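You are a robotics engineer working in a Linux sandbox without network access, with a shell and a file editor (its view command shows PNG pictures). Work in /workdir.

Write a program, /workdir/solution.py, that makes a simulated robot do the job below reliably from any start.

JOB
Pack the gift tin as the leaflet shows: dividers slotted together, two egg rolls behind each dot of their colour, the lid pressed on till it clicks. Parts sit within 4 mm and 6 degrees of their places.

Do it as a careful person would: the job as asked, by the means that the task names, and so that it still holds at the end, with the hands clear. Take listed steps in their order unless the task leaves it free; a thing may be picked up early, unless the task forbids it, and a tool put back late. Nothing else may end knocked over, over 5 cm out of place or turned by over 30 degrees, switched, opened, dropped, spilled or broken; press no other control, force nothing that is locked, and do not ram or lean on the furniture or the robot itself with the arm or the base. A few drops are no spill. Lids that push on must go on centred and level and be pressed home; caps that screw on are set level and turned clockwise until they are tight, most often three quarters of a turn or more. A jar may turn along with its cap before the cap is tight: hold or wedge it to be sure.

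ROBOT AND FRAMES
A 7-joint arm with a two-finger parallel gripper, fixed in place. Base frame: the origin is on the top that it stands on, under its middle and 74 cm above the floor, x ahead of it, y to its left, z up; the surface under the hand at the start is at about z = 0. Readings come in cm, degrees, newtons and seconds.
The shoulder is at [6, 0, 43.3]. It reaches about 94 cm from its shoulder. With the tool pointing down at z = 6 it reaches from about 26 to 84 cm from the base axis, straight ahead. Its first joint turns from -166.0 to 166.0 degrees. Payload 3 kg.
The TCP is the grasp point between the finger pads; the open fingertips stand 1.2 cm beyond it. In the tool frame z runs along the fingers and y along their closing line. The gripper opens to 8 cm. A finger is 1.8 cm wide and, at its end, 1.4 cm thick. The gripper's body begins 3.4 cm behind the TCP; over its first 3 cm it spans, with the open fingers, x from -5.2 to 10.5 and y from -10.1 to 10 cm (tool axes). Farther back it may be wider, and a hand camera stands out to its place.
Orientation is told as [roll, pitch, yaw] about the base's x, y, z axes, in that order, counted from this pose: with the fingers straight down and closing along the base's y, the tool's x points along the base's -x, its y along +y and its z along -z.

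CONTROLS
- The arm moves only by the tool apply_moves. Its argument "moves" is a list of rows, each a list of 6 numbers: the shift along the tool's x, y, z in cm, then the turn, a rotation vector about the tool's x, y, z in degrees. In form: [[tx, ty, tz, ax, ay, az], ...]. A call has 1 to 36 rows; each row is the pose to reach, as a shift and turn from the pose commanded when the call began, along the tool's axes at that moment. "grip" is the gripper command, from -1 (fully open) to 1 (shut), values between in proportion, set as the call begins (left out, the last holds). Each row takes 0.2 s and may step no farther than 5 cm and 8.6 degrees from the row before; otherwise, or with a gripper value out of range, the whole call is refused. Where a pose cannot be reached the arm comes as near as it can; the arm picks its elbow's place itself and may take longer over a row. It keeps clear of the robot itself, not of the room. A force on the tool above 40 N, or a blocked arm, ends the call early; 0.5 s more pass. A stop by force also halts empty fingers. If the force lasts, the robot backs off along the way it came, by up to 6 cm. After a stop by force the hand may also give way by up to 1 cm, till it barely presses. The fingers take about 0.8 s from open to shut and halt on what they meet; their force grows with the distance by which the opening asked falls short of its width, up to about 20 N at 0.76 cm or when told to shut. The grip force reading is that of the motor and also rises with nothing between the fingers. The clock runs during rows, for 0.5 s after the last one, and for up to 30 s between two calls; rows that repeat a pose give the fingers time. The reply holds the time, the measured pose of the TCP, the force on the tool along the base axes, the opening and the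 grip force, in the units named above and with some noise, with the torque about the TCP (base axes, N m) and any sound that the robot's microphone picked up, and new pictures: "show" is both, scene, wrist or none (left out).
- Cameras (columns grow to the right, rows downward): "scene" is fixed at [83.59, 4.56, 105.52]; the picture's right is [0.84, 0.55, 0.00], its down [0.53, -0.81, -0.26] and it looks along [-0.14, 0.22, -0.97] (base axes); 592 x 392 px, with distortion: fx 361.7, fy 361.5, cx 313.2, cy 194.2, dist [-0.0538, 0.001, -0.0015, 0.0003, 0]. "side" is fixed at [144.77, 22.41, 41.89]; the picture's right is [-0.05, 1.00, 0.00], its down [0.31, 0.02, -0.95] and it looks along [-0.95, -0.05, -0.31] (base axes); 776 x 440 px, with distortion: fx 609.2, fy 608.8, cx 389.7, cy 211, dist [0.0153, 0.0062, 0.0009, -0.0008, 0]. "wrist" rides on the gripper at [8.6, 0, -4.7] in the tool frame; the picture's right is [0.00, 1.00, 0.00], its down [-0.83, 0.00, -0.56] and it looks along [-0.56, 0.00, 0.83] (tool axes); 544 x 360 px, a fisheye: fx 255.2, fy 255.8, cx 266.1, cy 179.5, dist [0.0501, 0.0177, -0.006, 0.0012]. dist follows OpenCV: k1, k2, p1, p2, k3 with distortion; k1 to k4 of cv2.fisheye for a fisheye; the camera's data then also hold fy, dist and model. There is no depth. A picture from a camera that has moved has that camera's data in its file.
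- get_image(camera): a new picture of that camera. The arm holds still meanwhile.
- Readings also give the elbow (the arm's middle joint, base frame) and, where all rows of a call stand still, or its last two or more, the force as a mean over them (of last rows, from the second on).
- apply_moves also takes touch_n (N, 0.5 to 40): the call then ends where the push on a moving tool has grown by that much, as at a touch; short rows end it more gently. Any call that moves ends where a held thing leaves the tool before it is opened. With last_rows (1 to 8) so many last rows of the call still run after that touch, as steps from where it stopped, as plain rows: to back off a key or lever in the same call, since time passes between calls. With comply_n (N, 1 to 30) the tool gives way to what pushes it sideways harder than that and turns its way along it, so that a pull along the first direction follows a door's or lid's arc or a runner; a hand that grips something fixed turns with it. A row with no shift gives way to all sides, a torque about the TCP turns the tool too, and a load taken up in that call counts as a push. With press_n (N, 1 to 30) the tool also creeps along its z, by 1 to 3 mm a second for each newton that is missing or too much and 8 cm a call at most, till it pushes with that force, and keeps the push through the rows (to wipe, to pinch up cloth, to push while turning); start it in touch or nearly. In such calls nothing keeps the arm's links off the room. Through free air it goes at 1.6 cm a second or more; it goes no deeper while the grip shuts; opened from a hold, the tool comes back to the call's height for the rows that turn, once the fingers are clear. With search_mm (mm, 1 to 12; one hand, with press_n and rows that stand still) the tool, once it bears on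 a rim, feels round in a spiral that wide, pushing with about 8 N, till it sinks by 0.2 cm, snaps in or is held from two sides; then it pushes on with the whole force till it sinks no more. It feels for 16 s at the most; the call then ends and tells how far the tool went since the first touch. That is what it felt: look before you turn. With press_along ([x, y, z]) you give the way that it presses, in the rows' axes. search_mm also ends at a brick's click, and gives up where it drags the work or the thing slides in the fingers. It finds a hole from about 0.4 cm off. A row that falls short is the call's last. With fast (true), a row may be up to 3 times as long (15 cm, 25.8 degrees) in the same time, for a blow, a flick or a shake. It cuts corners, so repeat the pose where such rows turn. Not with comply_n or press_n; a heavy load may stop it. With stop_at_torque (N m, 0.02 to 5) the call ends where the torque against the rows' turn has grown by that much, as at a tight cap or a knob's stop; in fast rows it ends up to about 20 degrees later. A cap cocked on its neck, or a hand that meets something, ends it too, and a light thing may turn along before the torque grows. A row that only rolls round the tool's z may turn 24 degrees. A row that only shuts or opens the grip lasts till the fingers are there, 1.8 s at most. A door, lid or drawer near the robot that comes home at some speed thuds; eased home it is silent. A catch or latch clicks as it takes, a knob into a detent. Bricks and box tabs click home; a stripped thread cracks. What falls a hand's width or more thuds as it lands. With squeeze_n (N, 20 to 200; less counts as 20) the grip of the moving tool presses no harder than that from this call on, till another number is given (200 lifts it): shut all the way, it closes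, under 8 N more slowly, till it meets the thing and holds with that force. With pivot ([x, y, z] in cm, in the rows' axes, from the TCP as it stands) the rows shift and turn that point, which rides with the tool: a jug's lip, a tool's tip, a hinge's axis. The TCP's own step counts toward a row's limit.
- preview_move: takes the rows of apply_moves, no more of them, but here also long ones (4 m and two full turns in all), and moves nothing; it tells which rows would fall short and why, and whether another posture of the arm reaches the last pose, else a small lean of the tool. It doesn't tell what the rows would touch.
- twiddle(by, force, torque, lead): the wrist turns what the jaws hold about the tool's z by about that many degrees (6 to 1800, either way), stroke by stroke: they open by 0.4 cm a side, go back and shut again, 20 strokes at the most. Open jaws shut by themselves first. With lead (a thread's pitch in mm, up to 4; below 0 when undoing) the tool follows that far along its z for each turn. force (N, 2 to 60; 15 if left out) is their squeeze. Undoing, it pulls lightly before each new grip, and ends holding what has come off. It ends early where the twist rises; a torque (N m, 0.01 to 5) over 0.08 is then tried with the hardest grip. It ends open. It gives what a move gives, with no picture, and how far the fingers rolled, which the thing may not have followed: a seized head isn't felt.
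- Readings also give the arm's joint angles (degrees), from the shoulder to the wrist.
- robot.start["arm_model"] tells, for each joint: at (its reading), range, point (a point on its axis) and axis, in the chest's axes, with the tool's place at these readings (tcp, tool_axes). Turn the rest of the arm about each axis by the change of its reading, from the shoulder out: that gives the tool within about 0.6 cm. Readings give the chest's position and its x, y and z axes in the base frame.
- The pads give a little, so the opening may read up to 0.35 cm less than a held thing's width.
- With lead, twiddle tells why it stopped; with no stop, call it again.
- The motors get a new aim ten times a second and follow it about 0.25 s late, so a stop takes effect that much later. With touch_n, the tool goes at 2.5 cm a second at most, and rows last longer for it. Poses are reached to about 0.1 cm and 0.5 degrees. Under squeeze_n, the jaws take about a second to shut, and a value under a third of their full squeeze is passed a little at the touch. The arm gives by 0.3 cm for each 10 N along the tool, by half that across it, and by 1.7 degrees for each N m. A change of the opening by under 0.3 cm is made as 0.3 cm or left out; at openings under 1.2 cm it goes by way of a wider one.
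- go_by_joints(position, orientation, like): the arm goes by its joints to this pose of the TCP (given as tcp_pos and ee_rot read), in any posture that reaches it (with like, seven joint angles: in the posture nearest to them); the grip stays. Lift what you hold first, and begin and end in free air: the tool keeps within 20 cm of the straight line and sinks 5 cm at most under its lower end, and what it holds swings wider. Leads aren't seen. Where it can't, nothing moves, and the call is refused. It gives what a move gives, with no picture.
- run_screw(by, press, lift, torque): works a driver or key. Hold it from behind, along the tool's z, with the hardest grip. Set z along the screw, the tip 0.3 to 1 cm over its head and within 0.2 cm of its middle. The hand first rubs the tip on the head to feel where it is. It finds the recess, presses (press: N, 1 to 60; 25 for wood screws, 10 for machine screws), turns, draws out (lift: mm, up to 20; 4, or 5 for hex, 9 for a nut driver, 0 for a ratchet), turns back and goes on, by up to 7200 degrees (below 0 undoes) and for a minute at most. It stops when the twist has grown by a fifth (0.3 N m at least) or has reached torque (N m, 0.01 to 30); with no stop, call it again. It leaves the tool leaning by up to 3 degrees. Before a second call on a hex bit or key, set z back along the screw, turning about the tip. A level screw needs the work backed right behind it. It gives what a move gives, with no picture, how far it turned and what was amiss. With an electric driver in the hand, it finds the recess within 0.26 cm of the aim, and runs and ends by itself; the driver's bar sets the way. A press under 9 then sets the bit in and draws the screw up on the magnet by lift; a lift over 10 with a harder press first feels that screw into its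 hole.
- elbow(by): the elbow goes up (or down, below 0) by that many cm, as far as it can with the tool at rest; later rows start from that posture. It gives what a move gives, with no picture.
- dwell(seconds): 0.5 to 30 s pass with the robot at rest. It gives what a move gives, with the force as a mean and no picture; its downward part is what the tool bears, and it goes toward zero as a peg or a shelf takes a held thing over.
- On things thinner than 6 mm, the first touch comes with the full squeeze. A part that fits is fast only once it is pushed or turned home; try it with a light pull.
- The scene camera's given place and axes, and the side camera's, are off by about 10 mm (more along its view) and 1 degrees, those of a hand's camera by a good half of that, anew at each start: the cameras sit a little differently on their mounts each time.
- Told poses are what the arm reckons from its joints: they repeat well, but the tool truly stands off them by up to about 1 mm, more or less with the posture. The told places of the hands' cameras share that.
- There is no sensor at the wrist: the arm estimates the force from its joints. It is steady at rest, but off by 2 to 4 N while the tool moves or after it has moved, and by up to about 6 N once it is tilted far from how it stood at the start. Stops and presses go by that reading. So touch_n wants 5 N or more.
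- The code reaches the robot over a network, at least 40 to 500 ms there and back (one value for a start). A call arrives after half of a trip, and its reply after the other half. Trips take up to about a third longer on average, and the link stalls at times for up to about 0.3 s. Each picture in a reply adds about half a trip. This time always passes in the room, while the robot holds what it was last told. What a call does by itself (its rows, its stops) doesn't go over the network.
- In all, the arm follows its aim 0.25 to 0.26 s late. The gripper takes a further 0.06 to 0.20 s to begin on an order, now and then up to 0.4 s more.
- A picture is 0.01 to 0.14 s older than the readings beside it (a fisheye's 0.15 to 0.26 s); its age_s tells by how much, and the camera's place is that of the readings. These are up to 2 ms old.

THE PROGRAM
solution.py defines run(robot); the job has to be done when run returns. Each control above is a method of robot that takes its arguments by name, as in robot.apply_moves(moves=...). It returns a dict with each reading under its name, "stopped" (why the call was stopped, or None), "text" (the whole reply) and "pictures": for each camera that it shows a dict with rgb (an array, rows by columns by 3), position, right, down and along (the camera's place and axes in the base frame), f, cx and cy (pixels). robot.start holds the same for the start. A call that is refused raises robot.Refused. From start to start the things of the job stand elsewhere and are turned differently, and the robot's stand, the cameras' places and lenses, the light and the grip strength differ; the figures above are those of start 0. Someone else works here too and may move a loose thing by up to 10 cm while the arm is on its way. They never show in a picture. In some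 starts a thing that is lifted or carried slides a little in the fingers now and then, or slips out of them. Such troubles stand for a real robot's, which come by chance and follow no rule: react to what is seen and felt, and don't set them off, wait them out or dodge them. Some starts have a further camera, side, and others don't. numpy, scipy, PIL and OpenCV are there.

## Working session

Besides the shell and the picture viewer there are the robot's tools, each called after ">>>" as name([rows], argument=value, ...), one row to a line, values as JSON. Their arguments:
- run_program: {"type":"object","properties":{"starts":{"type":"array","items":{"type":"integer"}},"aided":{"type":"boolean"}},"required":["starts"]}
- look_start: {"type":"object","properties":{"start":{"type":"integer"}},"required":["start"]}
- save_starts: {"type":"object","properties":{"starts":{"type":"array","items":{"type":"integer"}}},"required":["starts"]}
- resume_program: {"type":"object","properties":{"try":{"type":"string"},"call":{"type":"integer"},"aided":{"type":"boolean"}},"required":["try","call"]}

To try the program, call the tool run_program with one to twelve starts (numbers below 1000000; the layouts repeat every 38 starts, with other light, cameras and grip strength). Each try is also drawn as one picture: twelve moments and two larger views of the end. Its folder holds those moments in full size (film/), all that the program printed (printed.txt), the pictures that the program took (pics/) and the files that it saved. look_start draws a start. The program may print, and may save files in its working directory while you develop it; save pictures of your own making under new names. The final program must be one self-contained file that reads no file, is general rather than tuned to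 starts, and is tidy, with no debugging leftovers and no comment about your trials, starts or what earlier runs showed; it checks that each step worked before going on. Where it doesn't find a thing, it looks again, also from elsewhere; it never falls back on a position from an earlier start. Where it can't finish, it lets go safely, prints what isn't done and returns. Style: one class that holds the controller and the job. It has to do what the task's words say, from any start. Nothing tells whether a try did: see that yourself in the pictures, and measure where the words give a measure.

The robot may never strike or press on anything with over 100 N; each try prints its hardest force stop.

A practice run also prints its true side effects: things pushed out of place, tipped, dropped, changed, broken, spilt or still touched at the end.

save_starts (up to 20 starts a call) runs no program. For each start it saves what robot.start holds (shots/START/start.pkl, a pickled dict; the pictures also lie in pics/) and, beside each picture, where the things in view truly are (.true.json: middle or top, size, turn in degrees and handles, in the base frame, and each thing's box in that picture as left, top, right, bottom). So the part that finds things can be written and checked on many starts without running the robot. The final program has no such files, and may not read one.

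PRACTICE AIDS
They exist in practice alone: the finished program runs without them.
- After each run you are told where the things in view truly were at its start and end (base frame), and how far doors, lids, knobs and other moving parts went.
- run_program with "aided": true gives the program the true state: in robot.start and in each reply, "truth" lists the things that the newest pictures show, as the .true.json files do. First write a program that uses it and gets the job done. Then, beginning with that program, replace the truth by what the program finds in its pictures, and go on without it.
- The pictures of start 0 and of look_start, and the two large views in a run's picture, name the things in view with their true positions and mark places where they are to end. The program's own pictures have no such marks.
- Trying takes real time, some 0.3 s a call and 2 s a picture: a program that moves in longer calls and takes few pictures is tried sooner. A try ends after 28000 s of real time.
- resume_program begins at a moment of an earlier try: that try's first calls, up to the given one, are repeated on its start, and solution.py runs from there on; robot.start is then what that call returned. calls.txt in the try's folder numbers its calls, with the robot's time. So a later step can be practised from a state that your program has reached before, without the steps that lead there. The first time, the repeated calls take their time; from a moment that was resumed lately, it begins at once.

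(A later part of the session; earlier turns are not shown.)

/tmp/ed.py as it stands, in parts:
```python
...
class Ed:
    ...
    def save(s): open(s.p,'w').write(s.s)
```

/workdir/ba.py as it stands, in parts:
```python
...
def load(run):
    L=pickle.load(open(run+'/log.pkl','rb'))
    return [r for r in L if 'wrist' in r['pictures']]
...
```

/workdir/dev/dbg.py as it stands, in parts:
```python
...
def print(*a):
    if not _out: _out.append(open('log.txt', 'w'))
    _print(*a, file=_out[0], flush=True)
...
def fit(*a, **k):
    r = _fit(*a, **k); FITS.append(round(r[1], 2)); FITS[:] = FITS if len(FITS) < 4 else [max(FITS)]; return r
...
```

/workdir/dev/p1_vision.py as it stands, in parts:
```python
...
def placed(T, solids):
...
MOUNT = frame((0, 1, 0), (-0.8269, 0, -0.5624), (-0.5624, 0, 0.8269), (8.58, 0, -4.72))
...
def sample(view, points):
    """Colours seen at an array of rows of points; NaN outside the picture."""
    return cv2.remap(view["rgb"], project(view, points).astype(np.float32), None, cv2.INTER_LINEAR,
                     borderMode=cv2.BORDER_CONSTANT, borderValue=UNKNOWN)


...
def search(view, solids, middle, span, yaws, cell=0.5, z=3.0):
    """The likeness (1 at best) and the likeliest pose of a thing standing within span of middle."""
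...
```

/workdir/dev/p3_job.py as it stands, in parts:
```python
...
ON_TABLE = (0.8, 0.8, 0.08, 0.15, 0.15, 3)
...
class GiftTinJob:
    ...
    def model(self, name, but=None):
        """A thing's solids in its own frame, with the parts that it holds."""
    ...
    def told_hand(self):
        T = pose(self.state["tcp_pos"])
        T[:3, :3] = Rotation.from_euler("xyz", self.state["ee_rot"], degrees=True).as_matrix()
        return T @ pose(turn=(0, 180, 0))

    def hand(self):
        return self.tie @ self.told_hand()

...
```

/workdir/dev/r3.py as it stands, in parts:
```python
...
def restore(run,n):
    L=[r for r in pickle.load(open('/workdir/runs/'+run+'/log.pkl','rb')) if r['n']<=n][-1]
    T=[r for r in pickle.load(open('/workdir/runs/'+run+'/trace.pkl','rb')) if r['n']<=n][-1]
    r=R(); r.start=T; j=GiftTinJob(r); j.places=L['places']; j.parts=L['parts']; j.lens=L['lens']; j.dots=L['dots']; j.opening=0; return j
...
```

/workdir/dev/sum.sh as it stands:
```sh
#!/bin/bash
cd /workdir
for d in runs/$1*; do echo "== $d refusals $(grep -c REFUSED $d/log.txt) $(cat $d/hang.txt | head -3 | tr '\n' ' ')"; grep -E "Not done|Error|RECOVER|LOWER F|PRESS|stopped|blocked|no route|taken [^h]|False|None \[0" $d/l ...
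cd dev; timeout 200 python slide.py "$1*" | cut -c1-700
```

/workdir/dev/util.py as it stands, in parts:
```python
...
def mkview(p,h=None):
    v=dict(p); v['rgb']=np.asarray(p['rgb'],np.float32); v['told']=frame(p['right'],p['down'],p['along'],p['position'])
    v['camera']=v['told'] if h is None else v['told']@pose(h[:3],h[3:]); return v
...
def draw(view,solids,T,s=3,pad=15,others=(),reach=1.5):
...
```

>>> run_program(starts=[27,19,8,6,37,22], aided=true)

```text
start 27: the program ran to its end; ended at 861 s after 597 calls; force stops 0; side effects: none; picture: runs/028_start27/film.png
truly, at the start (base frame, cm): long divider middle [44.3, 11.3, 5.1], turned -132.0 degrees; short divider middle [42.1, 21.7, 5.1], turned -42.0 degrees; short divider middle [39.3, 18.5, 5.1], turned -42.0 degrees; short divider middle [36.5, 15.4, 5.1], turned -42.0 degrees; short divider middle [33.7, 12.2, 5.1], turned -42.0 degrees; plain egg roll middle [19.6, -34.1, 5.1], turned 168.0 degrees; plain egg roll middle [15.2, -28.5, 5.1], turned -145.0 degrees; cocoa egg roll middle [12.4, -42.0, 5.1], turned -98.0 degrees; cocoa egg roll middle [21.5, -25.1, 5.1], turned -51.0 degrees; green tea egg roll middle [16.2, -24.0, 5.1], turned -4.0 degrees; green tea egg roll middle [18.7, -38.6, 5.1], turned 43.0 degrees; strawberry egg roll middle [14.3, -33.0, 5.1], turned 90.0 degrees; strawberry egg roll middle [17.7, -43.1, 5.1], turned 137.0 degrees; black sesame egg roll middle [20.5, -29.6, 5.1], turned -176.0 degrees; black sesame egg roll middle [13.4, -37.5, 5.1], turned -129.0 degrees; gift tin lid middle [51.0, 4.0, 2.2], turned -112.0 degrees
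truly, at the end (base frame, cm): long divider middle [31.1, -6.9, 5.4], turned -135.0 degrees; short divider middle [33.8, -4.1, 5.4], turned -45.0 degrees; short divider middle [32.0, -5.9, 5.4], turned -45.0 degrees; short divider middle [30.2, -7.8, 5.4], turned -45.0 degrees; short divider middle [28.2, -9.7, 5.4], turned -44.0 degrees; plain egg roll middle [35.7, -4.1, 5.8], turned -150.0 degrees; plain egg roll middle [33.8, -2.2, 5.8], turned -88.0 degrees; cocoa egg roll middle [31.8, -4.1, 5.8], turned -11.0 degrees; cocoa egg roll middle [33.8, -6.0, 5.8], turned -40.0 degrees; green tea egg roll middle [30.0, -6.0, 5.8], turned 67.0 degrees; green tea egg roll middle [31.9, -7.8, 5.8], turned 100.0 degrees; strawberry egg roll middle [28.1, -7.9, 5.8], turned 133.0 degrees; strawberry egg roll middle [30.0, -9.8, 5.8], turned 165.0 degrees; black sesame egg roll middle [28.1, -11.6, 5.8], turned -165.0 degrees; black sesame egg roll middle [26.3, -9.8, 5.8], turned -102.0 degrees; gift tin lid middle [31.0, -6.9, 8.4], turned -135.0 degrees

start 19: the program ran to its end; ended at 767 s after 527 calls; force stops 0; side effects: none; picture: runs/028_start19/film.png
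truly, at the start (base frame, cm): long divider middle [21.8, 50.5, 5.1], turned -92.0 degrees; short divider middle [13.6, 57.1, 5.1], turned -2.0 degrees; short divider middle [13.4, 52.9, 5.1], turned -2.0 degrees; short divider middle [13.2, 48.7, 5.1], turned -2.0 degrees; short divider middle [13.1, 44.5, 5.1], turned -2.0 degrees; plain egg roll middle [39.0, -3.3, 5.1], turned 157.0 degrees; plain egg roll middle [35.8, 3.0, 5.1], turned -156.0 degrees; cocoa egg roll middle [30.5, -9.7, 5.1], turned -109.0 degrees; cocoa egg roll middle [42.5, 5.2, 5.1], turned -62.0 degrees; green tea egg roll middle [37.5, 7.2, 5.1], turned -15.0 degrees; green tea egg roll middle [37.2, -7.6, 5.1], turned 32.0 degrees; strawberry egg roll middle [34.0, -1.2, 5.1], turned 79.0 degrees; strawberry egg roll middle [35.5, -11.8, 5.1], turned 126.0 degrees; black sesame egg roll middle [40.8, 0.9, 5.1], turned 173.0 degrees; black sesame egg roll middle [32.2, -5.5, 5.1], turned -140.0 degrees; gift tin lid middle [33.9, 52.0, 2.2], turned -64.0 degrees
truly, at the end (base frame, cm): long divider middle [26.8, 26.9, 5.4], turned -90.0 degrees; short divider middle [26.8, 31.0, 5.4], turned 0.0 degrees; short divider middle [26.8, 28.3, 5.4], turned 0.0 degrees; short divider middle [26.8, 25.6, 5.4], turned 0.0 degrees; short divider middle [26.8, 23.0, 5.4], turned -1.0 degrees; plain egg roll middle [28.1, 32.2, 5.8], turned -165.0 degrees; plain egg roll middle [25.6, 32.3, 5.8], turned -89.0 degrees; cocoa egg roll middle [25.6, 29.7, 5.8], turned 0.0 degrees; cocoa egg roll middle [28.1, 29.6, 5.8], turned -10.0 degrees; green tea egg roll middle [25.5, 26.9, 5.8], turned 22.0 degrees; green tea egg roll middle [28.1, 26.9, 5.8], turned 86.0 degrees; strawberry egg roll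 middle [25.5, 24.4, 5.8], turned 149.0 degrees; strawberry egg roll middle [28.2, 24.3, 5.8], turned -166.0 degrees; black sesame egg roll middle [28.1, 21.7, 5.8], turned -149.0 degrees; black sesame egg roll middle [25.6, 21.7, 5.8], turned -89.0 degrees; gift tin lid middle [26.8, 27.0, 8.5], turned -90.0 degrees

start 8: the program ran to its end; ended at 839 s after 556 calls; force stops 0; side effects: none; picture: runs/028_start8/film.png
truly, at the start (base frame, cm): long divider middle [28.3, 15.8, 5.1], turned -17.0 degrees; short divider middle [19.7, 9.5, 5.1], turned 73.0 degrees; short divider middle [23.8, 8.3, 5.1], turned 73.0 degrees; short divider middle [27.8, 7.1, 5.1], turned 73.0 degrees; short divider middle [31.8, 5.9, 5.1], turned 73.0 degrees; plain egg roll middle [77.1, 22.5, 5.1], turned -83.0 degrees; plain egg roll middle [73.2, 16.6, 5.1], turned -36.0 degrees; cocoa egg roll middle [86.9, 18.3, 5.1], turned 11.0 degrees; cocoa egg roll middle [68.0, 21.4, 5.1], turned 58.0 degrees; green tea egg roll middle [68.7, 16.0, 5.1], turned 105.0 degrees; green tea egg roll middle [81.7, 23.1, 5.1], turned 152.0 degrees; strawberry egg roll middle [77.8, 17.2, 5.1], turned -161.0 degrees; strawberry egg roll middle [86.3, 23.7, 5.1], turned -114.0 degrees; black sesame egg roll middle [72.6, 22.0, 5.1], turned -67.0 degrees; black sesame egg roll middle [82.4, 17.7, 5.1], turned -20.0 degrees; gift tin lid middle [34.2, 36.0, 2.2], turned 20.0 degrees
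truly, at the end (base frame, cm): long divider middle [48.1, 21.9, 5.4], turned 0.0 degrees; short divider middle [52.1, 21.9, 5.4], turned 90.0 degrees; short divider middle [49.5, 21.9, 5.4], turned 90.0 degrees; short divider middle [46.8, 21.9, 5.4], turned 90.0 degrees; short divider middle [44.2, 21.9, 5.4], turned 90.0 degrees; plain egg roll middle [42.7, 20.5, 5.8], turned -136.0 degrees; plain egg roll middle [42.8, 23.2, 5.8], turned 32.0 degrees; cocoa egg roll middle [45.4, 23.1, 5.8], turned -86.0 degrees; cocoa egg roll middle [45.4, 20.6, 5.8], turned 20.0 degrees; green tea egg roll middle [48.0, 23.1, 5.8], turned 83.0 degrees; green tea egg roll middle [48.0, 20.7, 5.8], turned 100.0 degrees; strawberry egg roll middle [50.7, 23.1, 5.8], turned -92.0 degrees; strawberry egg roll middle [50.7, 20.5, 5.8], turned 134.0 degrees; black sesame egg roll middle [53.3, 20.6, 5.8], turned -90.0 degrees; black sesame egg roll middle [53.3, 23.1, 5.8], turned -75.0 degrees; gift tin lid middle [48.1, 21.9, 8.4], turned 0.0 degrees

start 6: the program ran to its end; ended at 974 s after 571 calls; force stops 0; side effects: none; picture: runs/028_start6/film.png
truly, at the start (base frame, cm): long divider middle [30.6, 27.4, 5.1], turned -2.0 degrees; short divider middle [24.1, 19.1, 5.1], turned 88.0 degrees; short divider middle [28.3, 19.0, 5.1], turned 88.0 degrees; short divider middle [32.5, 18.9, 5.1], turned 88.0 degrees; short divider middle [36.6, 18.7, 5.1], turned 88.0 degrees; plain egg roll middle [81.6, 24.0, 5.1], turned -110.0 degrees; plain egg roll middle [75.4, 20.5, 5.1], turned -63.0 degrees; cocoa egg roll middle [88.4, 15.8, 5.1], turned -16.0 degrees; cocoa egg roll middle [72.9, 27.2, 5.1], turned 31.0 degrees; green tea egg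 roll middle [71.1, 22.1, 5.1], turned 78.0 degrees; green tea egg roll middle [85.9, 22.5, 5.1], turned 125.0 degrees; strawberry egg roll middle [79.7, 18.9, 5.1], turned 172.0 degrees; strawberry egg roll middle [90.2, 20.9, 5.1], turned -141.0 degrees; black sesame egg roll middle [77.2, 25.6, 5.1], turned -94.0 degrees; black sesame egg roll middle [84.0, 17.4, 5.1], turned -47.0 degrees; gift tin lid middle [41.2, 40.4, 2.2], turned 6.0 degrees
truly, at the end (base frame, cm): long divider middle [53.1, 26.8, 5.4], turned 0.0 degrees; short divider middle [57.0, 26.9, 5.4], turned 90.0 degrees; short divider middle [54.4, 26.8, 5.4], turned 91.0 degrees; short divider middle [51.8, 26.8, 5.4], turned 91.0 degrees; short divider middle [49.0, 26.8, 5.4], turned 90.0 degrees; plain egg roll middle [47.8, 28.1, 5.8], turned -150.0 degrees; plain egg roll middle [47.8, 25.6, 5.8], turned -88.0 degrees; cocoa egg roll middle [50.4, 25.5, 5.8], turned -115.0 degrees; cocoa egg roll middle [50.3, 28.1, 5.8], turned -9.0 degrees; green tea egg roll middle [53.0, 25.5, 5.8], turned 68.0 degrees; green tea egg roll middle [52.9, 28.2, 5.8], turned 71.0 degrees; strawberry egg roll middle [55.7, 25.6, 5.8], turned 146.0 degrees; strawberry egg roll middle [55.6, 28.2, 5.8], turned 119.0 degrees; black sesame egg roll middle [58.3, 28.2, 5.8], turned -135.0 degrees; black sesame egg roll middle [58.3, 25.5, 5.8], turned -87.0 degrees; gift tin lid middle [53.0, 26.8, 8.5], turned 0.0 degrees

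start 37: the program ran to its end; ended at 973 s after 559 calls; force stops 0; side effects: none; picture: runs/028_start37/film.png
truly, at the start (base frame, cm): long divider middle [25.2, 28.8, 5.1], turned 3.0 degrees; short divider middle [19.3, 20.0, 5.1], turned 93.0 degrees; short divider middle [23.5, 20.2, 5.1], turned 93.0 degrees; short divider middle [27.7, 20.4, 5.1], turned 93.0 degrees; short divider middle [31.9, 20.6, 5.1], turned 93.0 degrees; plain egg roll middle [77.5, 25.3, 5.1], turned -58.0 degrees; plain egg roll middle [76.5, 18.2, 5.1], turned -11.0 degrees; cocoa egg roll middle [88.2, 25.6, 5.1], turned 36.0 degrees; cocoa egg roll middle [69.7, 20.3, 5.1], turned 83.0 degrees; green tea egg roll middle [72.6, 15.8, 5.1], turned 130.0 degrees; green tea egg roll middle [81.4, 27.7, 5.1], turned 177.0 degrees; strawberry egg roll middle [80.4, 20.7, 5.1], turned -136.0 degrees; strawberry egg roll middle [85.3, 30.2, 5.1], turned -89.0 degrees; black sesame egg roll middle [73.6, 22.8, 5.1], turned -42.0 degrees; black sesame egg roll middle [84.3, 23.2, 5.1], turned 5.0 degrees; gift tin lid middle [24.2, 37.9, 2.2], turned 0.0 degrees
truly, at the end (base frame, cm): long divider middle [48.1, 21.7, 5.4], turned 0.0 degrees; short divider middle [52.0, 21.8, 5.4], turned 91.0 degrees; short divider middle [49.4, 21.8, 5.4], turned 90.0 degrees; short divider middle [46.7, 21.7, 5.4], turned 90.0 degrees; short divider middle [44.1, 21.8, 5.4], turned 90.0 degrees; plain egg roll middle [42.9, 20.5, 5.8], turned -90.0 degrees; plain egg roll middle [42.7, 23.1, 5.8], turned 32.0 degrees; cocoa egg roll middle [45.4, 23.1, 5.8], turned -104.0 degrees; cocoa egg roll middle [45.4, 20.5, 5.8], turned 67.0 degrees; green tea egg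 roll middle [48.1, 23.1, 5.8], turned 99.0 degrees; green tea egg roll middle [48.1, 20.5, 5.8], turned 114.0 degrees; strawberry egg roll middle [50.6, 23.0, 5.8], turned -152.0 degrees; strawberry egg roll middle [50.8, 20.5, 5.8], turned 149.0 degrees; black sesame egg roll middle [53.4, 20.5, 5.8], turned 1.0 degrees; black sesame egg roll middle [53.4, 23.0, 5.8], turned -75.0 degrees; gift tin lid middle [48.1, 21.8, 8.4], turned 0.0 degrees

start 22: the program ran to its end; ended at 803 s after 577 calls; force stops 0; side effects: none; picture: runs/028_start22/film.png
truly, at the start (base frame, cm): long divider middle [14.3, 59.0, 5.1], turned -84.0 degrees; short divider middle [5.1, 64.3, 5.1], turned 6.0 degrees; short divider middle [5.6, 60.1, 5.1], turned 6.0 degrees; short divider middle [6.1, 55.9, 5.1], turned 6.0 degrees; short divider middle [6.5, 51.8, 5.1], turned 6.0 degrees; plain egg roll middle [32.4, 24.1, 5.1], turned 173.0 degrees; plain egg roll middle [27.6, 29.3, 5.1], turned -140.0 degrees; cocoa egg roll middle [26.0, 15.6, 5.1], turned -93.0 degrees; cocoa egg roll middle [33.5, 33.2, 5.1], turned -46.0 degrees; green tea egg roll middle [28.1, 33.9, 5.1], turned 1.0 degrees; green tea egg roll middle [31.9, 19.5, 5.1], turned 48.0 degrees; strawberry egg roll middle [27.1, 24.7, 5.1], turned 95.0 degrees; strawberry egg roll middle [31.4, 15.0, 5.1], turned 142.0 degrees; black sesame egg roll middle [33.0, 28.7, 5.1], turned -171.0 degrees; black sesame egg roll middle [26.5, 20.2, 5.1], turned -124.0 degrees; gift tin lid middle [30.4, 62.2, 2.2], turned -122.0 degrees
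truly, at the end (base frame, cm): long divider middle [16.9, 37.0, 5.4], turned -90.0 degrees; short divider middle [16.9, 41.0, 5.4], turned -1.0 degrees; short divider middle [16.9, 38.2, 5.4], turned -1.0 degrees; short divider middle [16.9, 35.7, 5.4], turned -1.0 degrees; short divider middle [17.0, 33.0, 5.4], turned -1.0 degrees; plain egg roll middle [18.3, 42.4, 5.8], turned -151.0 degrees; plain egg roll middle [15.6, 42.3, 5.8], turned -120.0 degrees; cocoa egg roll middle [15.7, 39.8, 5.8], turned -86.0 degrees; cocoa egg roll middle [18.2, 39.8, 5.8], turned -25.0 degrees; green tea egg roll middle [15.6, 37.1, 5.8], turned 26.0 degrees; green tea egg roll middle [18.3, 37.1, 5.8], turned 70.0 degrees; strawberry egg roll middle [15.6, 34.5, 5.8], turned 102.0 degrees; strawberry egg roll middle [18.3, 34.3, 5.8], turned 179.0 degrees; black sesame egg roll middle [18.2, 31.8, 5.8], turned -166.0 degrees; black sesame egg roll middle [15.7, 31.8, 5.8], turned -102.0 degrees; gift tin lid middle [16.9, 37.0, 8.4], turned -90.0 degrees
```

```bash
cd /workdir; dev/sum.sh 028
```

```text
== runs/028_start19 refusals 1 
  #38 apply t87 [-0.84 -0.01  2.45  0.   -0.    0.  ] p[26.79 27.03  7.82] F[ 1.9 -1.3 -0.4] w0.14/43.7 stopped in row 8: the force on the tool changed by as much as was 
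  #525 apply t764 [ 0.    0.02  5.2   0.    0.   -0.  ] p[26.85 26.99 11.86] F[-0.7 -4.1 11.8] w0.00/0.1 stopped in row 21: the force on the tool changed by as much as wa
== runs/028_start22 refusals 0 
  #41 apply t85 [-0.17 -0.04  1.44 -0.    0.   -0.  ] p[16.74 37.08 13.49] F[ 2.2 -0.5 -0.7] w0.16/23.3 stopped in row 5: the force on the tool changed by as much as was 
[#41 t85] LOWER FAILED
  #48 apply t98 [-0.35 -0.04  2.59 -0.    0.    0.  ] p[16.77 36.96  7.82] F[ 0.8 -0.9  1.3] w0.16/24.8 stopped in row 8: the force on the tool changed by as much as was 
  #560 apply t767 [-0.03 -0.02  1.35  0.   -0.    0.  ] p[17.07 36.9  10.66] F[ 1.   0.9 -1.9] w5.88/19.0 stopped in row 4: the force on the tool changed by as much as wa
[#560 t767] LOWER FAILED
  #575 apply t800 [-0.01  0.04  5.18 -0.    0.   -0.  ] p[16.71 36.91 11.78] F[ 0.3 -1.1  0.2] w0.00/0.1 stopped in row 22: the force on the tool changed by as much as wa
== runs/028_start27 refusals 11 
  #595 apply t858 [ 0.   -0.02  5.29  0.   -0.    0.  ] p[31.05 -6.9  11.73] F[0.  0.  6.1] w0.00/16.8 stopped in row 22: the force on the tool changed by as much as was 
== runs/028_start37 refusals 0 
  #40 apply t93 [-0.76  0.    2.44  0.    0.    0.  ] p[48.02 21.77  7.7 ] F[ 0.8 -2.   0.4] w0.16/29.2 stopped in row 8: the force on the tool changed by as much as was 
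  #522 apply t897 [-0.07 -0.02 -8.01  0.    0.    0.  ] p[24.28 37.79 13.62] F[ 0.6 -0.6  1.4] w4.15/0.1 stopped in row 5: the held thing left the tool; the commanded pos
[#525 t901] taken None w 8.0 0.1 tilt -0 [-0.03  0.    3.62] [ 85.  17. -17. 150.  20.  14.  49.]
[#525 t901] RECOVER lid
  #557 apply t970 [ 0.05 -0.03  5.2  -0.    0.    0.  ] p[48.14 21.7  11.72] F[-0.2 -0.3  3.6] w0.00/22.6 stopped in row 22: the force on the tool changed by as much as w
== runs/028_start6 refusals 0 
  #39 apply t93 [-0.38  0.05  2.58  0.    0.    0.  ] p[52.95 26.8   7.78] F[0.4 0.  1.6] w0.16/32.4 stopped in row 8: the force on the tool changed by as much as was ask
[#435 t743] track tin  False [0.37, 0.39] [ 0.  0.  0. -0. -0. -0.]
[#440 t751] track tin  False [0.37, 0.36] [ 0.  0. -0. -0.  0. -0.]
[#448 t763] track tin  False [0.37, 0.37] [ 0.  0.  0.  0. -0.  0.]
[#456 t775] track tin  False [0.37, 0.37] [ 0.  0.  0.  0.  0. -0.]
[#461 t784] track tin  False [0.37, 0.36] [ 0.  0.  0. -0.  0. -0.]
[#469 t796] track tin  False [0.35, 0.35] [ 0.  0. -0. -0.  0.  0.]
[#474 t804] track tin  False [0.35, 0.35] [-0.  0. -0. -0. -0.  0.]
[#482 t816] track tin  False [0.35, 0.35] [ 0.  0.  0. -0.  0.  0.]
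== runs/028_start8 refusals 2 
  #40 apply t96 [-0.82  0.05  2.47  0.   -0.   -0.  ] p[48.04 21.82  7.79] F[0.5 0.7 1.4] w0.17/32.0 stopped in row 8: the force on the tool changed by as much as was ask
  #546 apply t821 [ 0.   -0.02  0.27 -0.   -0.   -0.  ] p[48.19 21.94  9.33] F[-0.3 -0.6  0.5] w5.88/18.9 stopped in row 2: the force on the tool changed by as much as wa
  #554 apply t836 [-0.01  0.03  5.15 -0.    0.    0.  ] p[48.2  22.03 11.76] F[ 0.3 -1.3  2.6] w0.00/24.6 stopped in row 22: the force on the tool changed by as much as w
028_start19 485 #295 cocoa egg apply z19 d[-0.1 -0.1  0.2] w1.90/1.6 
028_start22 537 #204 plain egg go_by z20 d[-0.  -0.1  0.4] w1.93/1.0  | #491 black ses go_by z20 d[-0.1 -0.1  0.2] w1.92/0.8 
028_start27 546 #238 plain egg go_by z24 d[-0.1 -0.   0.2] w1.93/0.5 
028_start37 518 #261 cocoa egg go_by z21 d[-0.2 -0.1  0.2] w1.93/1.7  | #461 black ses go_by z32 d[-0.1 -0.   0.3] w1.89/0.2 
028_start6 524 #443 black ses go_by z20 d[-0.   0.1  0.3] w1.89/0.8  | #474 black ses apply z19 d[ 0.  -0.   0.3] w1.89/1.3  | #487 black ses apply z20 d[-0.1  0.   0.2] w1.89/0.8 
028_start8 514 
```

```bash
cd /workdir; grep -B8 -A5 "LOWER FAILED" runs/028_start22/log.txt | cut -c1-235; grep -E "track tin|calib" runs/028_start6/log.txt | awk '{printf "%s%s%s%s%s ", $1,$6,$5=="anew"?"*":"",$5=="anew"?$7:"",$5=="False"?"F":""}'; echo; grep calib runs/028_*/log.txt; python - <<'E'
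import pickle,numpy as np
np.set_printoptions(precision=2,suppress=True,linewidth=200)
for r in pickle.load(open('runs/028_start22/trace.pkl','rb')):
    if 36<=r['n']<=48 or 556<=r['n']<=570:
        tr=[t for t in r.get('truth',[]) if ('lid' if r['n']>100 else 'long') in t['name']]
        t=tr[0] if tr else None
        print(r['n'],r['name'][:5],np.array(r['tcp_pos']),np.array(r['ee_rot']).round(1),np.array(r['force']),r['grip_width'],(r['stopped'] or '')[:30],r.get('heard',''),t and (t['centre'],t['yaw'],t['tilt']))
E
```

```text
[#17 t48] leaflet [0.59, 0.51, 0.46] [-1.81  2.16  0.03  0.   -0.01 -0.21]
[#19 t55] track rack anew True [0.86] [-2.18  0.85  0.07  0.    0.   -1.52]
[#19 t55] TAKE long None [14.45 58.89  1.27]
[#23 t60] track rack  True [0.75] [-0.04 -0.16 -0.02  0.    0.    0.21]
[#33 t74] taken hand w 0.16 23.8 tilt 10 [ 0.02 -0.    6.23] [ 75.  34.   8. 109.  -9.  48.  -7.]
[#37 t78] track tin  True [0.5, 0.5] [-0.03 -0.14 -0.    0.06 -0.01 -0.16]
[#37 t78] in_hand [0.2] [ 0.  0.  0.  0. -0.  0.] | before true-belief [ 0.04  0.09 -0.04] dyaw -0.1 tilt 0(0.3) | after true-belief [ 0.04  0.09 -0.04] dyaw -0.1 tilt 0(0.3)
  #41 apply t85 [-0.17 -0.04  1.44 -0.    0.   -0.  ] p[16.74 37.08 13.49] F[ 2.2 -0.5 -0.7] w0.16/23.3 stopped in row 5: the force on the tool changed by as much as was asked; the commanded pos  
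[#41 t85] LOWER FAILED
[#43 t88] track tin  True [0.43, 0.43] [ 0.07  0.05 -0.01  0.06  0.02 -0.02]
[#43 t88] in_hand [0.2] [ 0.  0.  0.  0. -0.  0.] | before true-belief [ 0.02 -0.04 -0.06] dyaw -0.1 tilt 2(0.5) | after true-belief [ 0.02 -0.04 -0.06] dyaw -0.1 tilt 2(0.5)
  #48 apply t98 [-0.35 -0.04  2.59 -0.    0.    0.  ] p[16.77 36.96  7.82] F[ 0.8 -0.9  1.3] w0.16/24.8 stopped in row 8: the force on the tool changed by as much as was asked; the commanded pos  
[#54 t104] track tin  True [0.49, 0.48] [ 0.02 -0.14  0.02  0.1   0.03 -0.45]
[#57 t111] press True z 10.47 true-belief [0.02 0.08 0.04] dyaw 1.4 tilt 0(0.2)
--
[#541 t726] track lid anew True [0.89] [ 2.67  0.6   0.02  0.    0.   -3.09]
[#541 t726] leaflet [0.29] [-0.12 -0.8   0.03  0.03  0.06  0.22]
[#541 t726] TAKE lid None [30.58 62.22  0.02]
[#545 t732] track lid  True [0.9, 0.62] [ 0.07 -0.22  0.1   0.    0.   -0.06]
[#552 t745] taken hand w 5.88 18.2 tilt -0 [ 0.01 -0.    2.94] [66. 44.  3. 98. -3. 38. 14.]
[#556 t750] track tin  True [0.54] [ 0. -0.  0.  0. -0. -0.]
[#556 t750] in_hand [0.79, 0.58] [-0.04 -0.17  0.01  0.55  0.06 -0.27] | before true-belief [-0.08  0.07 -0.08] dyaw 0.9 tilt 1(1.2) | after true-belief [-0.04  0.26 -0.09] dyaw 1.2 tilt 1(1.7)
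  #560 apply t767 [-0.03 -0.02  1.35  0.   -0.    0.  ] p[17.07 36.9  10.66] F[ 1.   0.9 -1.9] w5.88/19.0 stopped in row 4: the force on the tool changed by as much as was asked; the commanded pos  
[#560 t767] LOWER FAILED
[#562 t769] track tin  True [0.47] [ 0. -0.  0.  0. -0. -0.]
[#562 t769] in_hand [0.79, 0.53] [ 0.04 -0.01  0.   -0.16 -0.74 -0.15] | before true-belief [ 0.01  0.2  -0.1 ] dyaw 0.7 tilt 0(0.7) | after true-belief [-0.   0.2 -0.1] dyaw 0.9 tilt 0(0.7)
[#573 t794] track tin  True [0.8] [-0.11  0.03  0.09 -0.01 -0.06 -0.25]
  #575 apply t800 [-0.01  0.04  5.18 -0.    0.   -0.  ] p[16.71 36.91 11.78] F[ 0.3 -1.1  0.2] w0.00/0.1 stopped in row 22: the force on the tool changed by as much as was asked; the commanded po snap 
[#576 t802] press True z 11.78 true-belief [ 0.02  0.08 -0.23] dyaw 1.0 tilt 0(1.0)
[#14[ [#34[0.78] [#45[0.56] [#66[0.72] [#77[0.75] [#95[0.69] [#106[0.78] [#124[0.69] [#135[0.77] [#154[0.8] [#169[0.78] [#195[0.69] [#228[0.57] [#263[0.42, [#289[0.71] [#318[0.61] [#347[0.55, [#370[0.58] [#398[0.43, [#435[0.37,F [#437True*[0.43] [#440[0.37,F [#442True*[0.44] [#448[0.37,F [#450True*[0.44] [#456[0.37,F [#458True*[0.43] [#461[0.37,F [#463True*[0.44] [#469[0.35,F [#471True*[0.44] [#474[0.35,F [#476True*[0.41] [#482[0.35,F [#484True*[0.43] [#490[0.39, [#528[0.63] [#556[0.4] [#567[0.79] 
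runs/028_start19/log.txt:[#16 t52] calibrate 6 lens [-0.04  0.34 -1.13  0.24 -0.22 -0.11] tin [26.91 27.01  0.    0.    0.   89.92]
runs/028_start22/log.txt:[#17 t48] calibrate 6 lens [ 0.55  0.76 -0.29 -0.08 -1.11  0.83] tin [16.87 36.97  0.    0.    0.   89.24]
runs/028_start27/log.txt:[#35 t74] calibrate 6 lens [-0.77  0.17 -0.83 -0.3  -0.18 -0.22] tin [30.98 -7.01  0.    0.    0.   45.04]
runs/028_start37/log.txt:[#16 t48] calibrate 6 lens [-0.3  -0.08  0.23 -0.76  0.4  -0.48] tin [48.12 21.78  0.    0.    0.   -0.11]
runs/028_start6/log.txt:[#14 t48] calibrate 6 lens [ 0.26  0.09 -0.56 -0.47  0.16 -0.35] tin [53.   26.81  0.    0.    0.   -0.06]
runs/028_start8/log.txt:[#15 t47] calibrate 6 lens [ 0.57  0.5   0.15 -0.29  0.01  0.04] tin [47.99 21.8   0.    0.    0.   -0.24]
37 apply [16.88 36.97 18.71] [-0.2  9.8 89.1] [1.2 0.3 0.7] 0.16   ([16.9, 36.9, 16.3], -91.0, 0)
38 apply [16.78 36.95 17.26] [-0.3  9.8 89.1] [ 1.5  0.1 -0.4] 0.16   ([16.8, 36.9, 14.9], -91.0, 0)
39 apply [16.76 37.04 17.17] [-0.3  9.8 89.1] [-0.1 -0.6 -0.4] 0.16   ([16.7, 37.0, 14.8], -91.0, 0)
40 apply [16.71 37.1  14.37] [-0.3  9.8 89.1] [ 1.  -1.9  0.1] 0.16   ([16.7, 37.0, 12.0], -91.0, 0)
41 apply [16.74 37.08 13.49] [-0.3 10.3 89.1] [ 2.2 -0.5 -0.7] 0.16 stopped in row 5: the force on  ([16.7, 37.0, 11.1], -91.0, 2)
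42 apply [16.77 37.06 18.74] [-0.2 10.3 89.1] [ 0.6 -1.2 -0.7] 0.16   ([16.7, 37.0, 16.3], -91.0, 2)
43 apply [16.76 37.07 18.74] [-0.2 10.3 89.1] [ 0.5 -1.  -0.7] 0.16   ([16.7, 37.0, 16.3], -91.0, 2)
44 apply [16.79 37.03 17.25] [-0.2 10.3 89.1] [ 0.8 -0.2  0. ] 0.16   ([16.8, 36.9, 14.9], -91.0, 2)
45 apply [16.78 37.01 14.31] [-0.3 10.3 89.1] [ 0.2 -1.2  0.4] 0.16   ([16.7, 36.9, 11.9], -91.0, 2)
46 apply [16.79 37.   13.01] [-0.2  9.7 89.3] [0.6 2.2 2.9] 0.16   ([16.7, 36.9, 10.6], -91.0, 2)
47 apply [16.72 37.02 10.32] [-0.2  9.7 89.4] [1.4 2.4 1.8] 0.16   ([16.7, 36.9, 7.9], -90.0, 2)
48 apply [16.77 36.96  7.82] [-0.1  9.3 89.6] [ 0.8 -0.9  1.3] 0.16 stopped in row 8: the force on  ([16.7, 36.9, 5.5], -91.0, 1)
556 apply [16.76 36.87 15.65] [-1.  -0.7 89.1] [-1.  -0.1 -1.3] 5.88   ([16.8, 36.9, 14.8], -90.0, 1)
557 apply [17.04 36.99 14.08] [-0.1 -0.3 89.7] [ 1.5 -0.2  0.2] 5.88   ([17.0, 37.0, 13.2], -90.0, 0)
558 apply [17.03 36.91 14.07] [-0.1 -0.3 89.6] [ 0.3 -0.9 -0.9] 5.88   ([17.0, 36.9, 13.2], -90.0, 0)
559 apply [17.   36.89 11.14] [-0.1 -0.3 89.6] [ 0.4  0.3 -0.4] 5.88   ([17.0, 36.9, 10.3], -90.0, 0)
560 apply [17.07 36.9  10.66] [-0.1 -0.3 89.6] [ 1.   0.9 -1.9] 5.88 stopped in row 4: the force on  ([17.0, 36.9, 9.8], -90.0, 0)
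561 apply [17.02 36.86 15.68] [-0.1 -0.3 89.6] [ 0.9 -0.8 -1.8] 5.88   ([17.0, 36.8, 14.8], -90.0, 0)
562 apply [17.02 36.87 15.67] [-0.1 -0.3 89.6] [ 0.9 -0.8 -1.8] 5.88   ([17.0, 36.8, 14.8], -90.0, 0)
563 apply [17.02 36.97 14.05] [-0.7 -1.  89.6] [-0.2  0.7  0.5] 5.88   ([17.0, 37.0, 13.2], -90.0, 1)
564 apply [16.98 36.98 11.22] [-0.7 -1.1 89.6] [-0.2  0.   0.7] 5.88   ([16.9, 37.0, 10.4], -90.0, 1)
565 apply [16.92 37.01  9.79] [-0.7 -1.  89.6] [ 0.  -1.9 -1.3] 5.88   ([16.9, 37.0, 8.9], -90.0, 1)
566 apply [17.02 36.93  9.54] [-0.6 -1.  89.6] [-2.7 -2.5 -1.2] 5.88   ([17.0, 36.9, 8.7], -90.0, 0)
567 apply [16.97 37.02  9.37] [-0.6 -1.  89.6] [-0.1 -0.8  0.1] 5.88   ([16.9, 37.0, 8.5], -90.0, 0)
568 apply [16.97 37.02  9.37] [-0.6 -1.  89.6] [ 0.3 -0.1 -0.5] 7.98   ([16.9, 37.0, 8.5], -90.0, 0)
569 apply [17.   37.02 15.58] [-0.5 -1.  89.6] [ 0.  -1.4 -1. ] 7.98   ([16.9, 37.0, 8.5], -90.0, 0)
570 apply [17.   37.02 15.55] [-0.5 -1.  89.6] [ 0.  -1.  -1.1] 0.0   ([16.9, 37.0, 8.5], -90.0, 0)
```

```bash
cd /workdir/dev; python - <<'E'
from r3 import *
from PIL import Image
ims=[]
for run,n in (('028_start6',435),('028_start6',469)):
    r=[r for r in pickle.load(open('/workdir/runs/%s/log.pkl'%run,'rb')) if r['n']==n][0]
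    j=restore(run,n); j.tie=r['hand']@inv(j.told_hand()); v=mkview(r['pic']); v['camera']=v['told']@r['lens']
    hid=placed(j.hand(),j.model('hand'))
    T,sh=fit(v,j.model('tin'),j.places['tin'],ON_TABLE,others=hid); print(sh)
    ims.append(cv2.resize(draw(v,j.model('tin'),T,s=4,pad=25,others=hid),(800,800)))
Image.fromarray(np.hstack(ims)).save('/workdir/v/a.png')
E
```

```text
0.36671469740634005
0.3497501784439686
```

View /workdir/v/a.png

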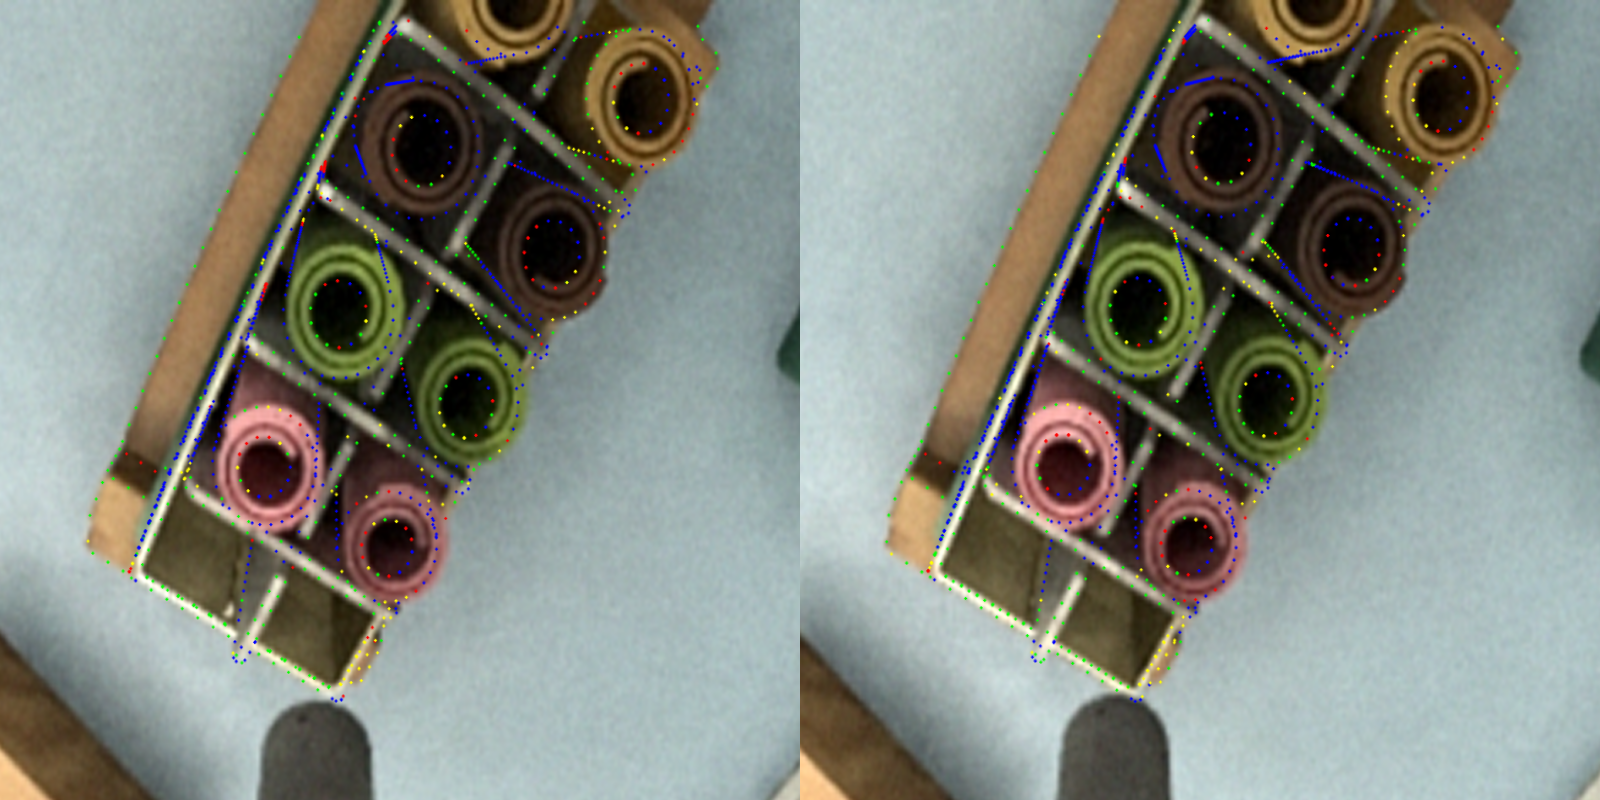

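```bash
cd /workdir; python - <<'E'
import glob,re,numpy as np
for f in sorted(glob.glob('runs/02[2-9]*/log.txt')):
    t=open(f).read(); kind=None; out={'long':[],'short':[],'lid':[]}
    for l in t.split('\n'):
        m=re.search(r'TAKE (\w+)',l)
        if m: kind=m.group(1)
        m=re.search(r'in_hand \[(.*?)\] \[(.*?)\]',l)
        if m and kind in out:
            v=np.array(m.group(2).split(),float); out[kind].append('%.2f:%+.2f'%(float(m.group(1).split(',')[0]),v[1]))
    tr=np.array([np.array(x.split(),float) for x in re.findall(r'track tin  True \[.*?\] \[(.*?)\]',t)])
    if len(tr)>3: print(f[5:16],'trk rms',np.sqrt((tr**2).mean(0)).round(2)[[0,1,2,5]],*out['long'][:1],'|',*out['short'][:4],'|',*out['lid'][:1])
E
grep -E "^\[#[0-9]+ t[0-9]+\] lower" runs/028_*/log.txt | sed 's/.*true-belief \[\(.*\)\] dyaw.*/\1/' | python -c "
import sys,numpy as np
a=np.array([l.split() for l in sys.stdin],float); print(len(a),a.mean(0),a.std(0),np.abs(a).max(0))"
```

```text
023_start16 trk rms [0.07 0.04 0.03 0.17] 0.76:+0.00 | 0.45:-0.00 0.41:-0.01 0.37:+0.00 0.38:-0.00 |
023_start21 trk rms [0.03 0.06 0.04 0.14] 0.47:+0.00 | 0.69:-0.05 0.76:-0.00 0.72:-0.00 0.47:+0.03 | 0.81:-0.02
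023_start29 trk rms [0.07 0.05 0.05 0.18] 0.15:+0.00 | 0.38:+0.07 1.00:+0.03 0.41:+0.05 0.51:+0.08 |
023_start3/ trk rms [0.03 0.03 0.04 0.13] 0.25:+0.00 | 0.78:+0.01 0.92:+0.02 0.87:+0.01 0.62:+0.02 | 0.80:-0.04
026_start11 trk rms [0.04 0.02 0.03 0.22] 0.82:-0.05 | 0.24:+0.00 0.24:+0.00 0.27:+0.00 0.29:+0.00 |
026_start16 trk rms [0.01 0.04 0.04 0.09] 0.77:-0.00 | 0.42:-0.02 0.41:-0.01 0.39:-0.01 0.35:-0.01 |
026_start27 trk rms [0.02 0.04 0.02 0.14] 0.50:-0.00 | 0.47:-0.02 0.50:-0.02 0.56:-0.03 0.29:+0.00 |
026_start30 trk rms [0.11 0.07 0.06 0.12] 0.17:+0.00 | 0.62:-0.02 0.74:-0.01 0.65:-0.04 0.79:-0.01 |
026_start31 trk rms [0.05 0.06 0.04 0.18] 0.46:+0.02 | 0.62:+0.04 0.68:+0.04 0.98:+0.03 0.53:+0.04 |
026_start5/ trk rms [0.06 0.05 0.03 0.3 ] 0.63:+0.02 | 0.78:-0.02 0.21:+0.00 0.64:-0.06 0.70:-0.08 |
027_start11 trk rms [0.05 0.03 0.03 0.15] 0.84:-0.07 | 0.29:+0.00 0.24:+0.00 0.22:+0.00 0.28:+0.00 | 0.94:-0.06
027_start16 trk rms [0.03 0.03 0.04 0.16] 0.77:-0.02 | 0.48:-0.03 0.48:-0.03 0.48:-0.03 0.43:-0.03 | 0.83:-0.04
027_start27 trk rms [0.07 0.07 0.05 0.08] 0.51:+0.03 | 0.47:+0.02 0.51:+0.01 0.47:+0.01 0.36:-0.01 |
027_start30 trk rms [0.07 0.06 0.03 0.14] 0.22:+0.00 | 0.62:-0.03 0.79:+0.05 0.59:-0.02 0.78:+0.02 | 0.63:-0.03
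027_start31 trk rms [0.04 0.03 0.04 0.11] 0.74:+0.03 | 0.58:+0.04 0.62:+0.04 0.96:+0.04 0.64:+0.03 | 0.72:+0.06
028_start19 trk rms [0.03 0.02 0.04 0.15] 0.77:-0.04 | 0.31:+0.00 0.51:-0.01 0.41:-0.04 0.49:-0.04 | 0.81:-0.03
028_start22 trk rms [0.07 0.07 0.03 0.25] 0.20:+0.00 | 0.15:+0.00 0.22:+0.00 0.08:+0.00 0.12:+0.00 | 0.79:-0.17
028_start27 trk rms [0.05 0.07 0.03 0.17] 0.50:-0.00 | 0.38:+0.01 0.62:-0.06 0.57:-0.09 0.63:-0.04 | 0.82:-0.01
028_start37 trk rms [0.06 0.06 0.04 0.08] 0.57:-0.02 | 0.68:-0.02 0.68:-0.02 0.81:-0.02 0.89:+0.00 | 0.80:-0.02
028_start6/ trk rms [0.04 0.04 0.04 0.11] 0.16:+0.00 | 0.55:+0.03 0.36:+0.04 0.39:+0.04 0.91:+0.06 | 0.84:-0.08
028_start8/ trk rms [0.05 0.06 0.04 0.32] 0.63:+0.06 | 0.36:+0.05 0.42:+0.06 0.60:+0.02 0.26:+0.00 | 0.78:+0.03
60 [-0.00883333  0.02333333 -0.09783333] [0.05938832 0.0544263  0.13685871] [0.16 0.13 0.74]
```

```bash
cd /workdir/dev; python - <<'E'
from r3 import *
from PIL import Image
ims=[]
for run,k in (('028_start22',0),('028_start6',1),('028_start8',2),('028_start27',0)):
    r=pickle.load(open('/workdir/runs/%s/log.pkl'%run,'rb'))[k]
    a=np.asarray(r['pic']['rgb']); print(r['state']['grip_width']); ims.append(cv2.resize(a[220:360,96:446],None,fx=2.3,fy=2.3,interpolation=cv2.INTER_CUBIC))
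Image.fromarray(np.vstack([np.hstack(ims[:2]),np.hstack(ims[2:])]).astype('uint8')).save('/workdir/v/a.png')
E
```

```text
8.0
7.99
8.0
8.0
```

View /workdir/v/a.png

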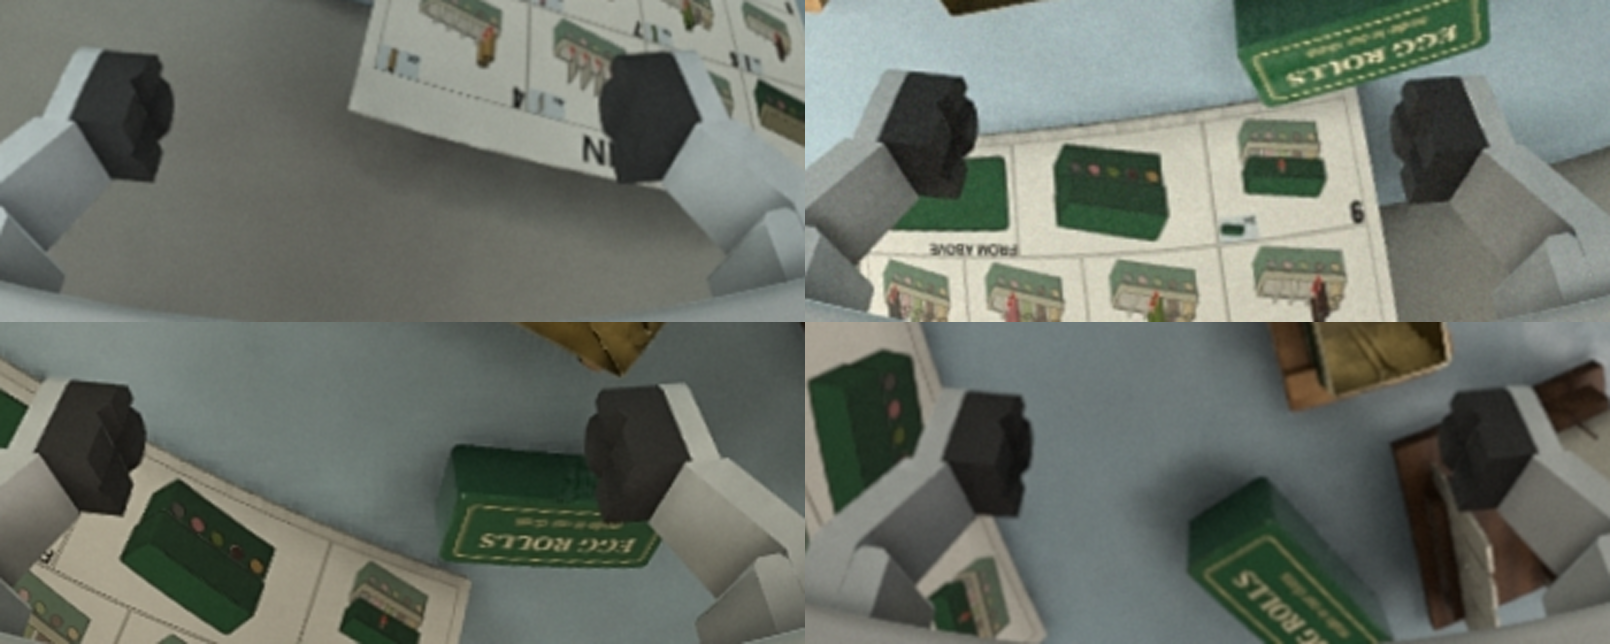

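```bash
cd /workdir/dev; cat > t13.py <<'E'
from r3 import *
import glob
from PIL import Image
ims=[]; A=[]
for f in sorted(glob.glob('/workdir/runs/02[3-9]*/log.pkl')):
    run=f.split('/')[-2]; L=pickle.load(open(f,'rb'))
    if len(L)<12: continue
    lens=L[-1]['lens']; V=[r for r in L[:8] if r['state']['grip_width']>7.9]
    ys=np.arange(3.6,6.2,0.01); zs=np.arange(-1.8,1.8,0.01)
    out=[]
    for s in (-1,1):
        P=np.stack(np.broadcast_arrays(0.9,s*ys[None],zs[::-1,None]),-1); G=[]
        for r in V:
            v=mkview(r['pic']); v['camera']=MOUNT@lens; G.append(sample(v,P))
        g=np.nanmedian(G,0); 
        if len(ims)<12: ims.append(g[:, ::s])
        row=[]
        for z in (-0.3,0.2,0.7):
            k=np.argmin(abs(zs[::-1]-z)); p=g[k-15:k+15].mean((0,2)); d=np.convolve(np.gradient(p),np.hanning(11),'same'); d[:70]=0; d[160:]=0; row.append(ys[d.argmax()])
        out.append(row)
    out=np.array(out); A.append(out); print(run,out.mean(0),'anti',(out[1]-out[0])/2)
print(np.mean(A,(0,1)),np.std(np.mean(A,1),0))
Image.fromarray(np.vstack([np.hstack(ims[:6]),np.hstack(ims[6:])]).astype('uint8')).save('/workdir/v/a.png')
E
timeout 300 python t13.py
```

```text
023_start16 [4.98 4.98 4.97] anti [0. 0. 0.]
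023_start21 [4.96 4.96 4.95] anti [0. 0. 0.]
023_start29 [4.96 4.96 4.94] anti [0.03 0.04 0.03]
023_start3 [4.95 4.95 4.95] anti [0.02 0.02 0.02]
025_start29 [4.96 4.95 4.94] anti [0.05 0.05 0.04]
026_start11 [4.96 4.95 4.95] anti [0.05 0.05 0.05]
026_start16 [4.97 4.97 4.96] anti [0.01 0.   0.  ]
026_start27 [4.99 4.99 4.99] anti [0.04 0.04 0.04]
026_start30 [5.   4.99 4.98] anti [-0. -0. -0.]
026_start31 [4.98 4.98 4.96] anti [0.05 0.05 0.04]
026_start5 [5.   5.   4.99] anti [0.01 0.01 0.01]
027_start11 [4.98 4.97 4.97] anti [0.07 0.06 0.07]
027_start16 [4.96 4.96 4.95] anti [0.03 0.03 0.03]
027_start27 [4.98 4.97 4.97] anti [-0.01 -0.   -0.01]
027_start30 [5.01 5.   4.99] anti [0.01 0.   0.  ]
027_start31 [4.99 4.98 4.96] anti [0.06 0.06 0.05]
028_start19 [4.96 4.95 4.95] anti [0.01 0.01 0.02]
028_start22 [4.91 4.91 4.9 ] anti [0.15 0.14 0.14]
028_start27 [5.   4.99 4.99] anti [0.03 0.03 0.03]
028_start37 [4.98 4.98 4.97] anti [0.01 0.01 0.01]
028_start6 [4.98 4.97 4.96] anti [0.06 0.05 0.05]
028_start8 [4.99 4.98 4.98] anti [0.04 0.03 0.04]
[4.98 4.97 4.96] [0.02 0.02 0.02]
```

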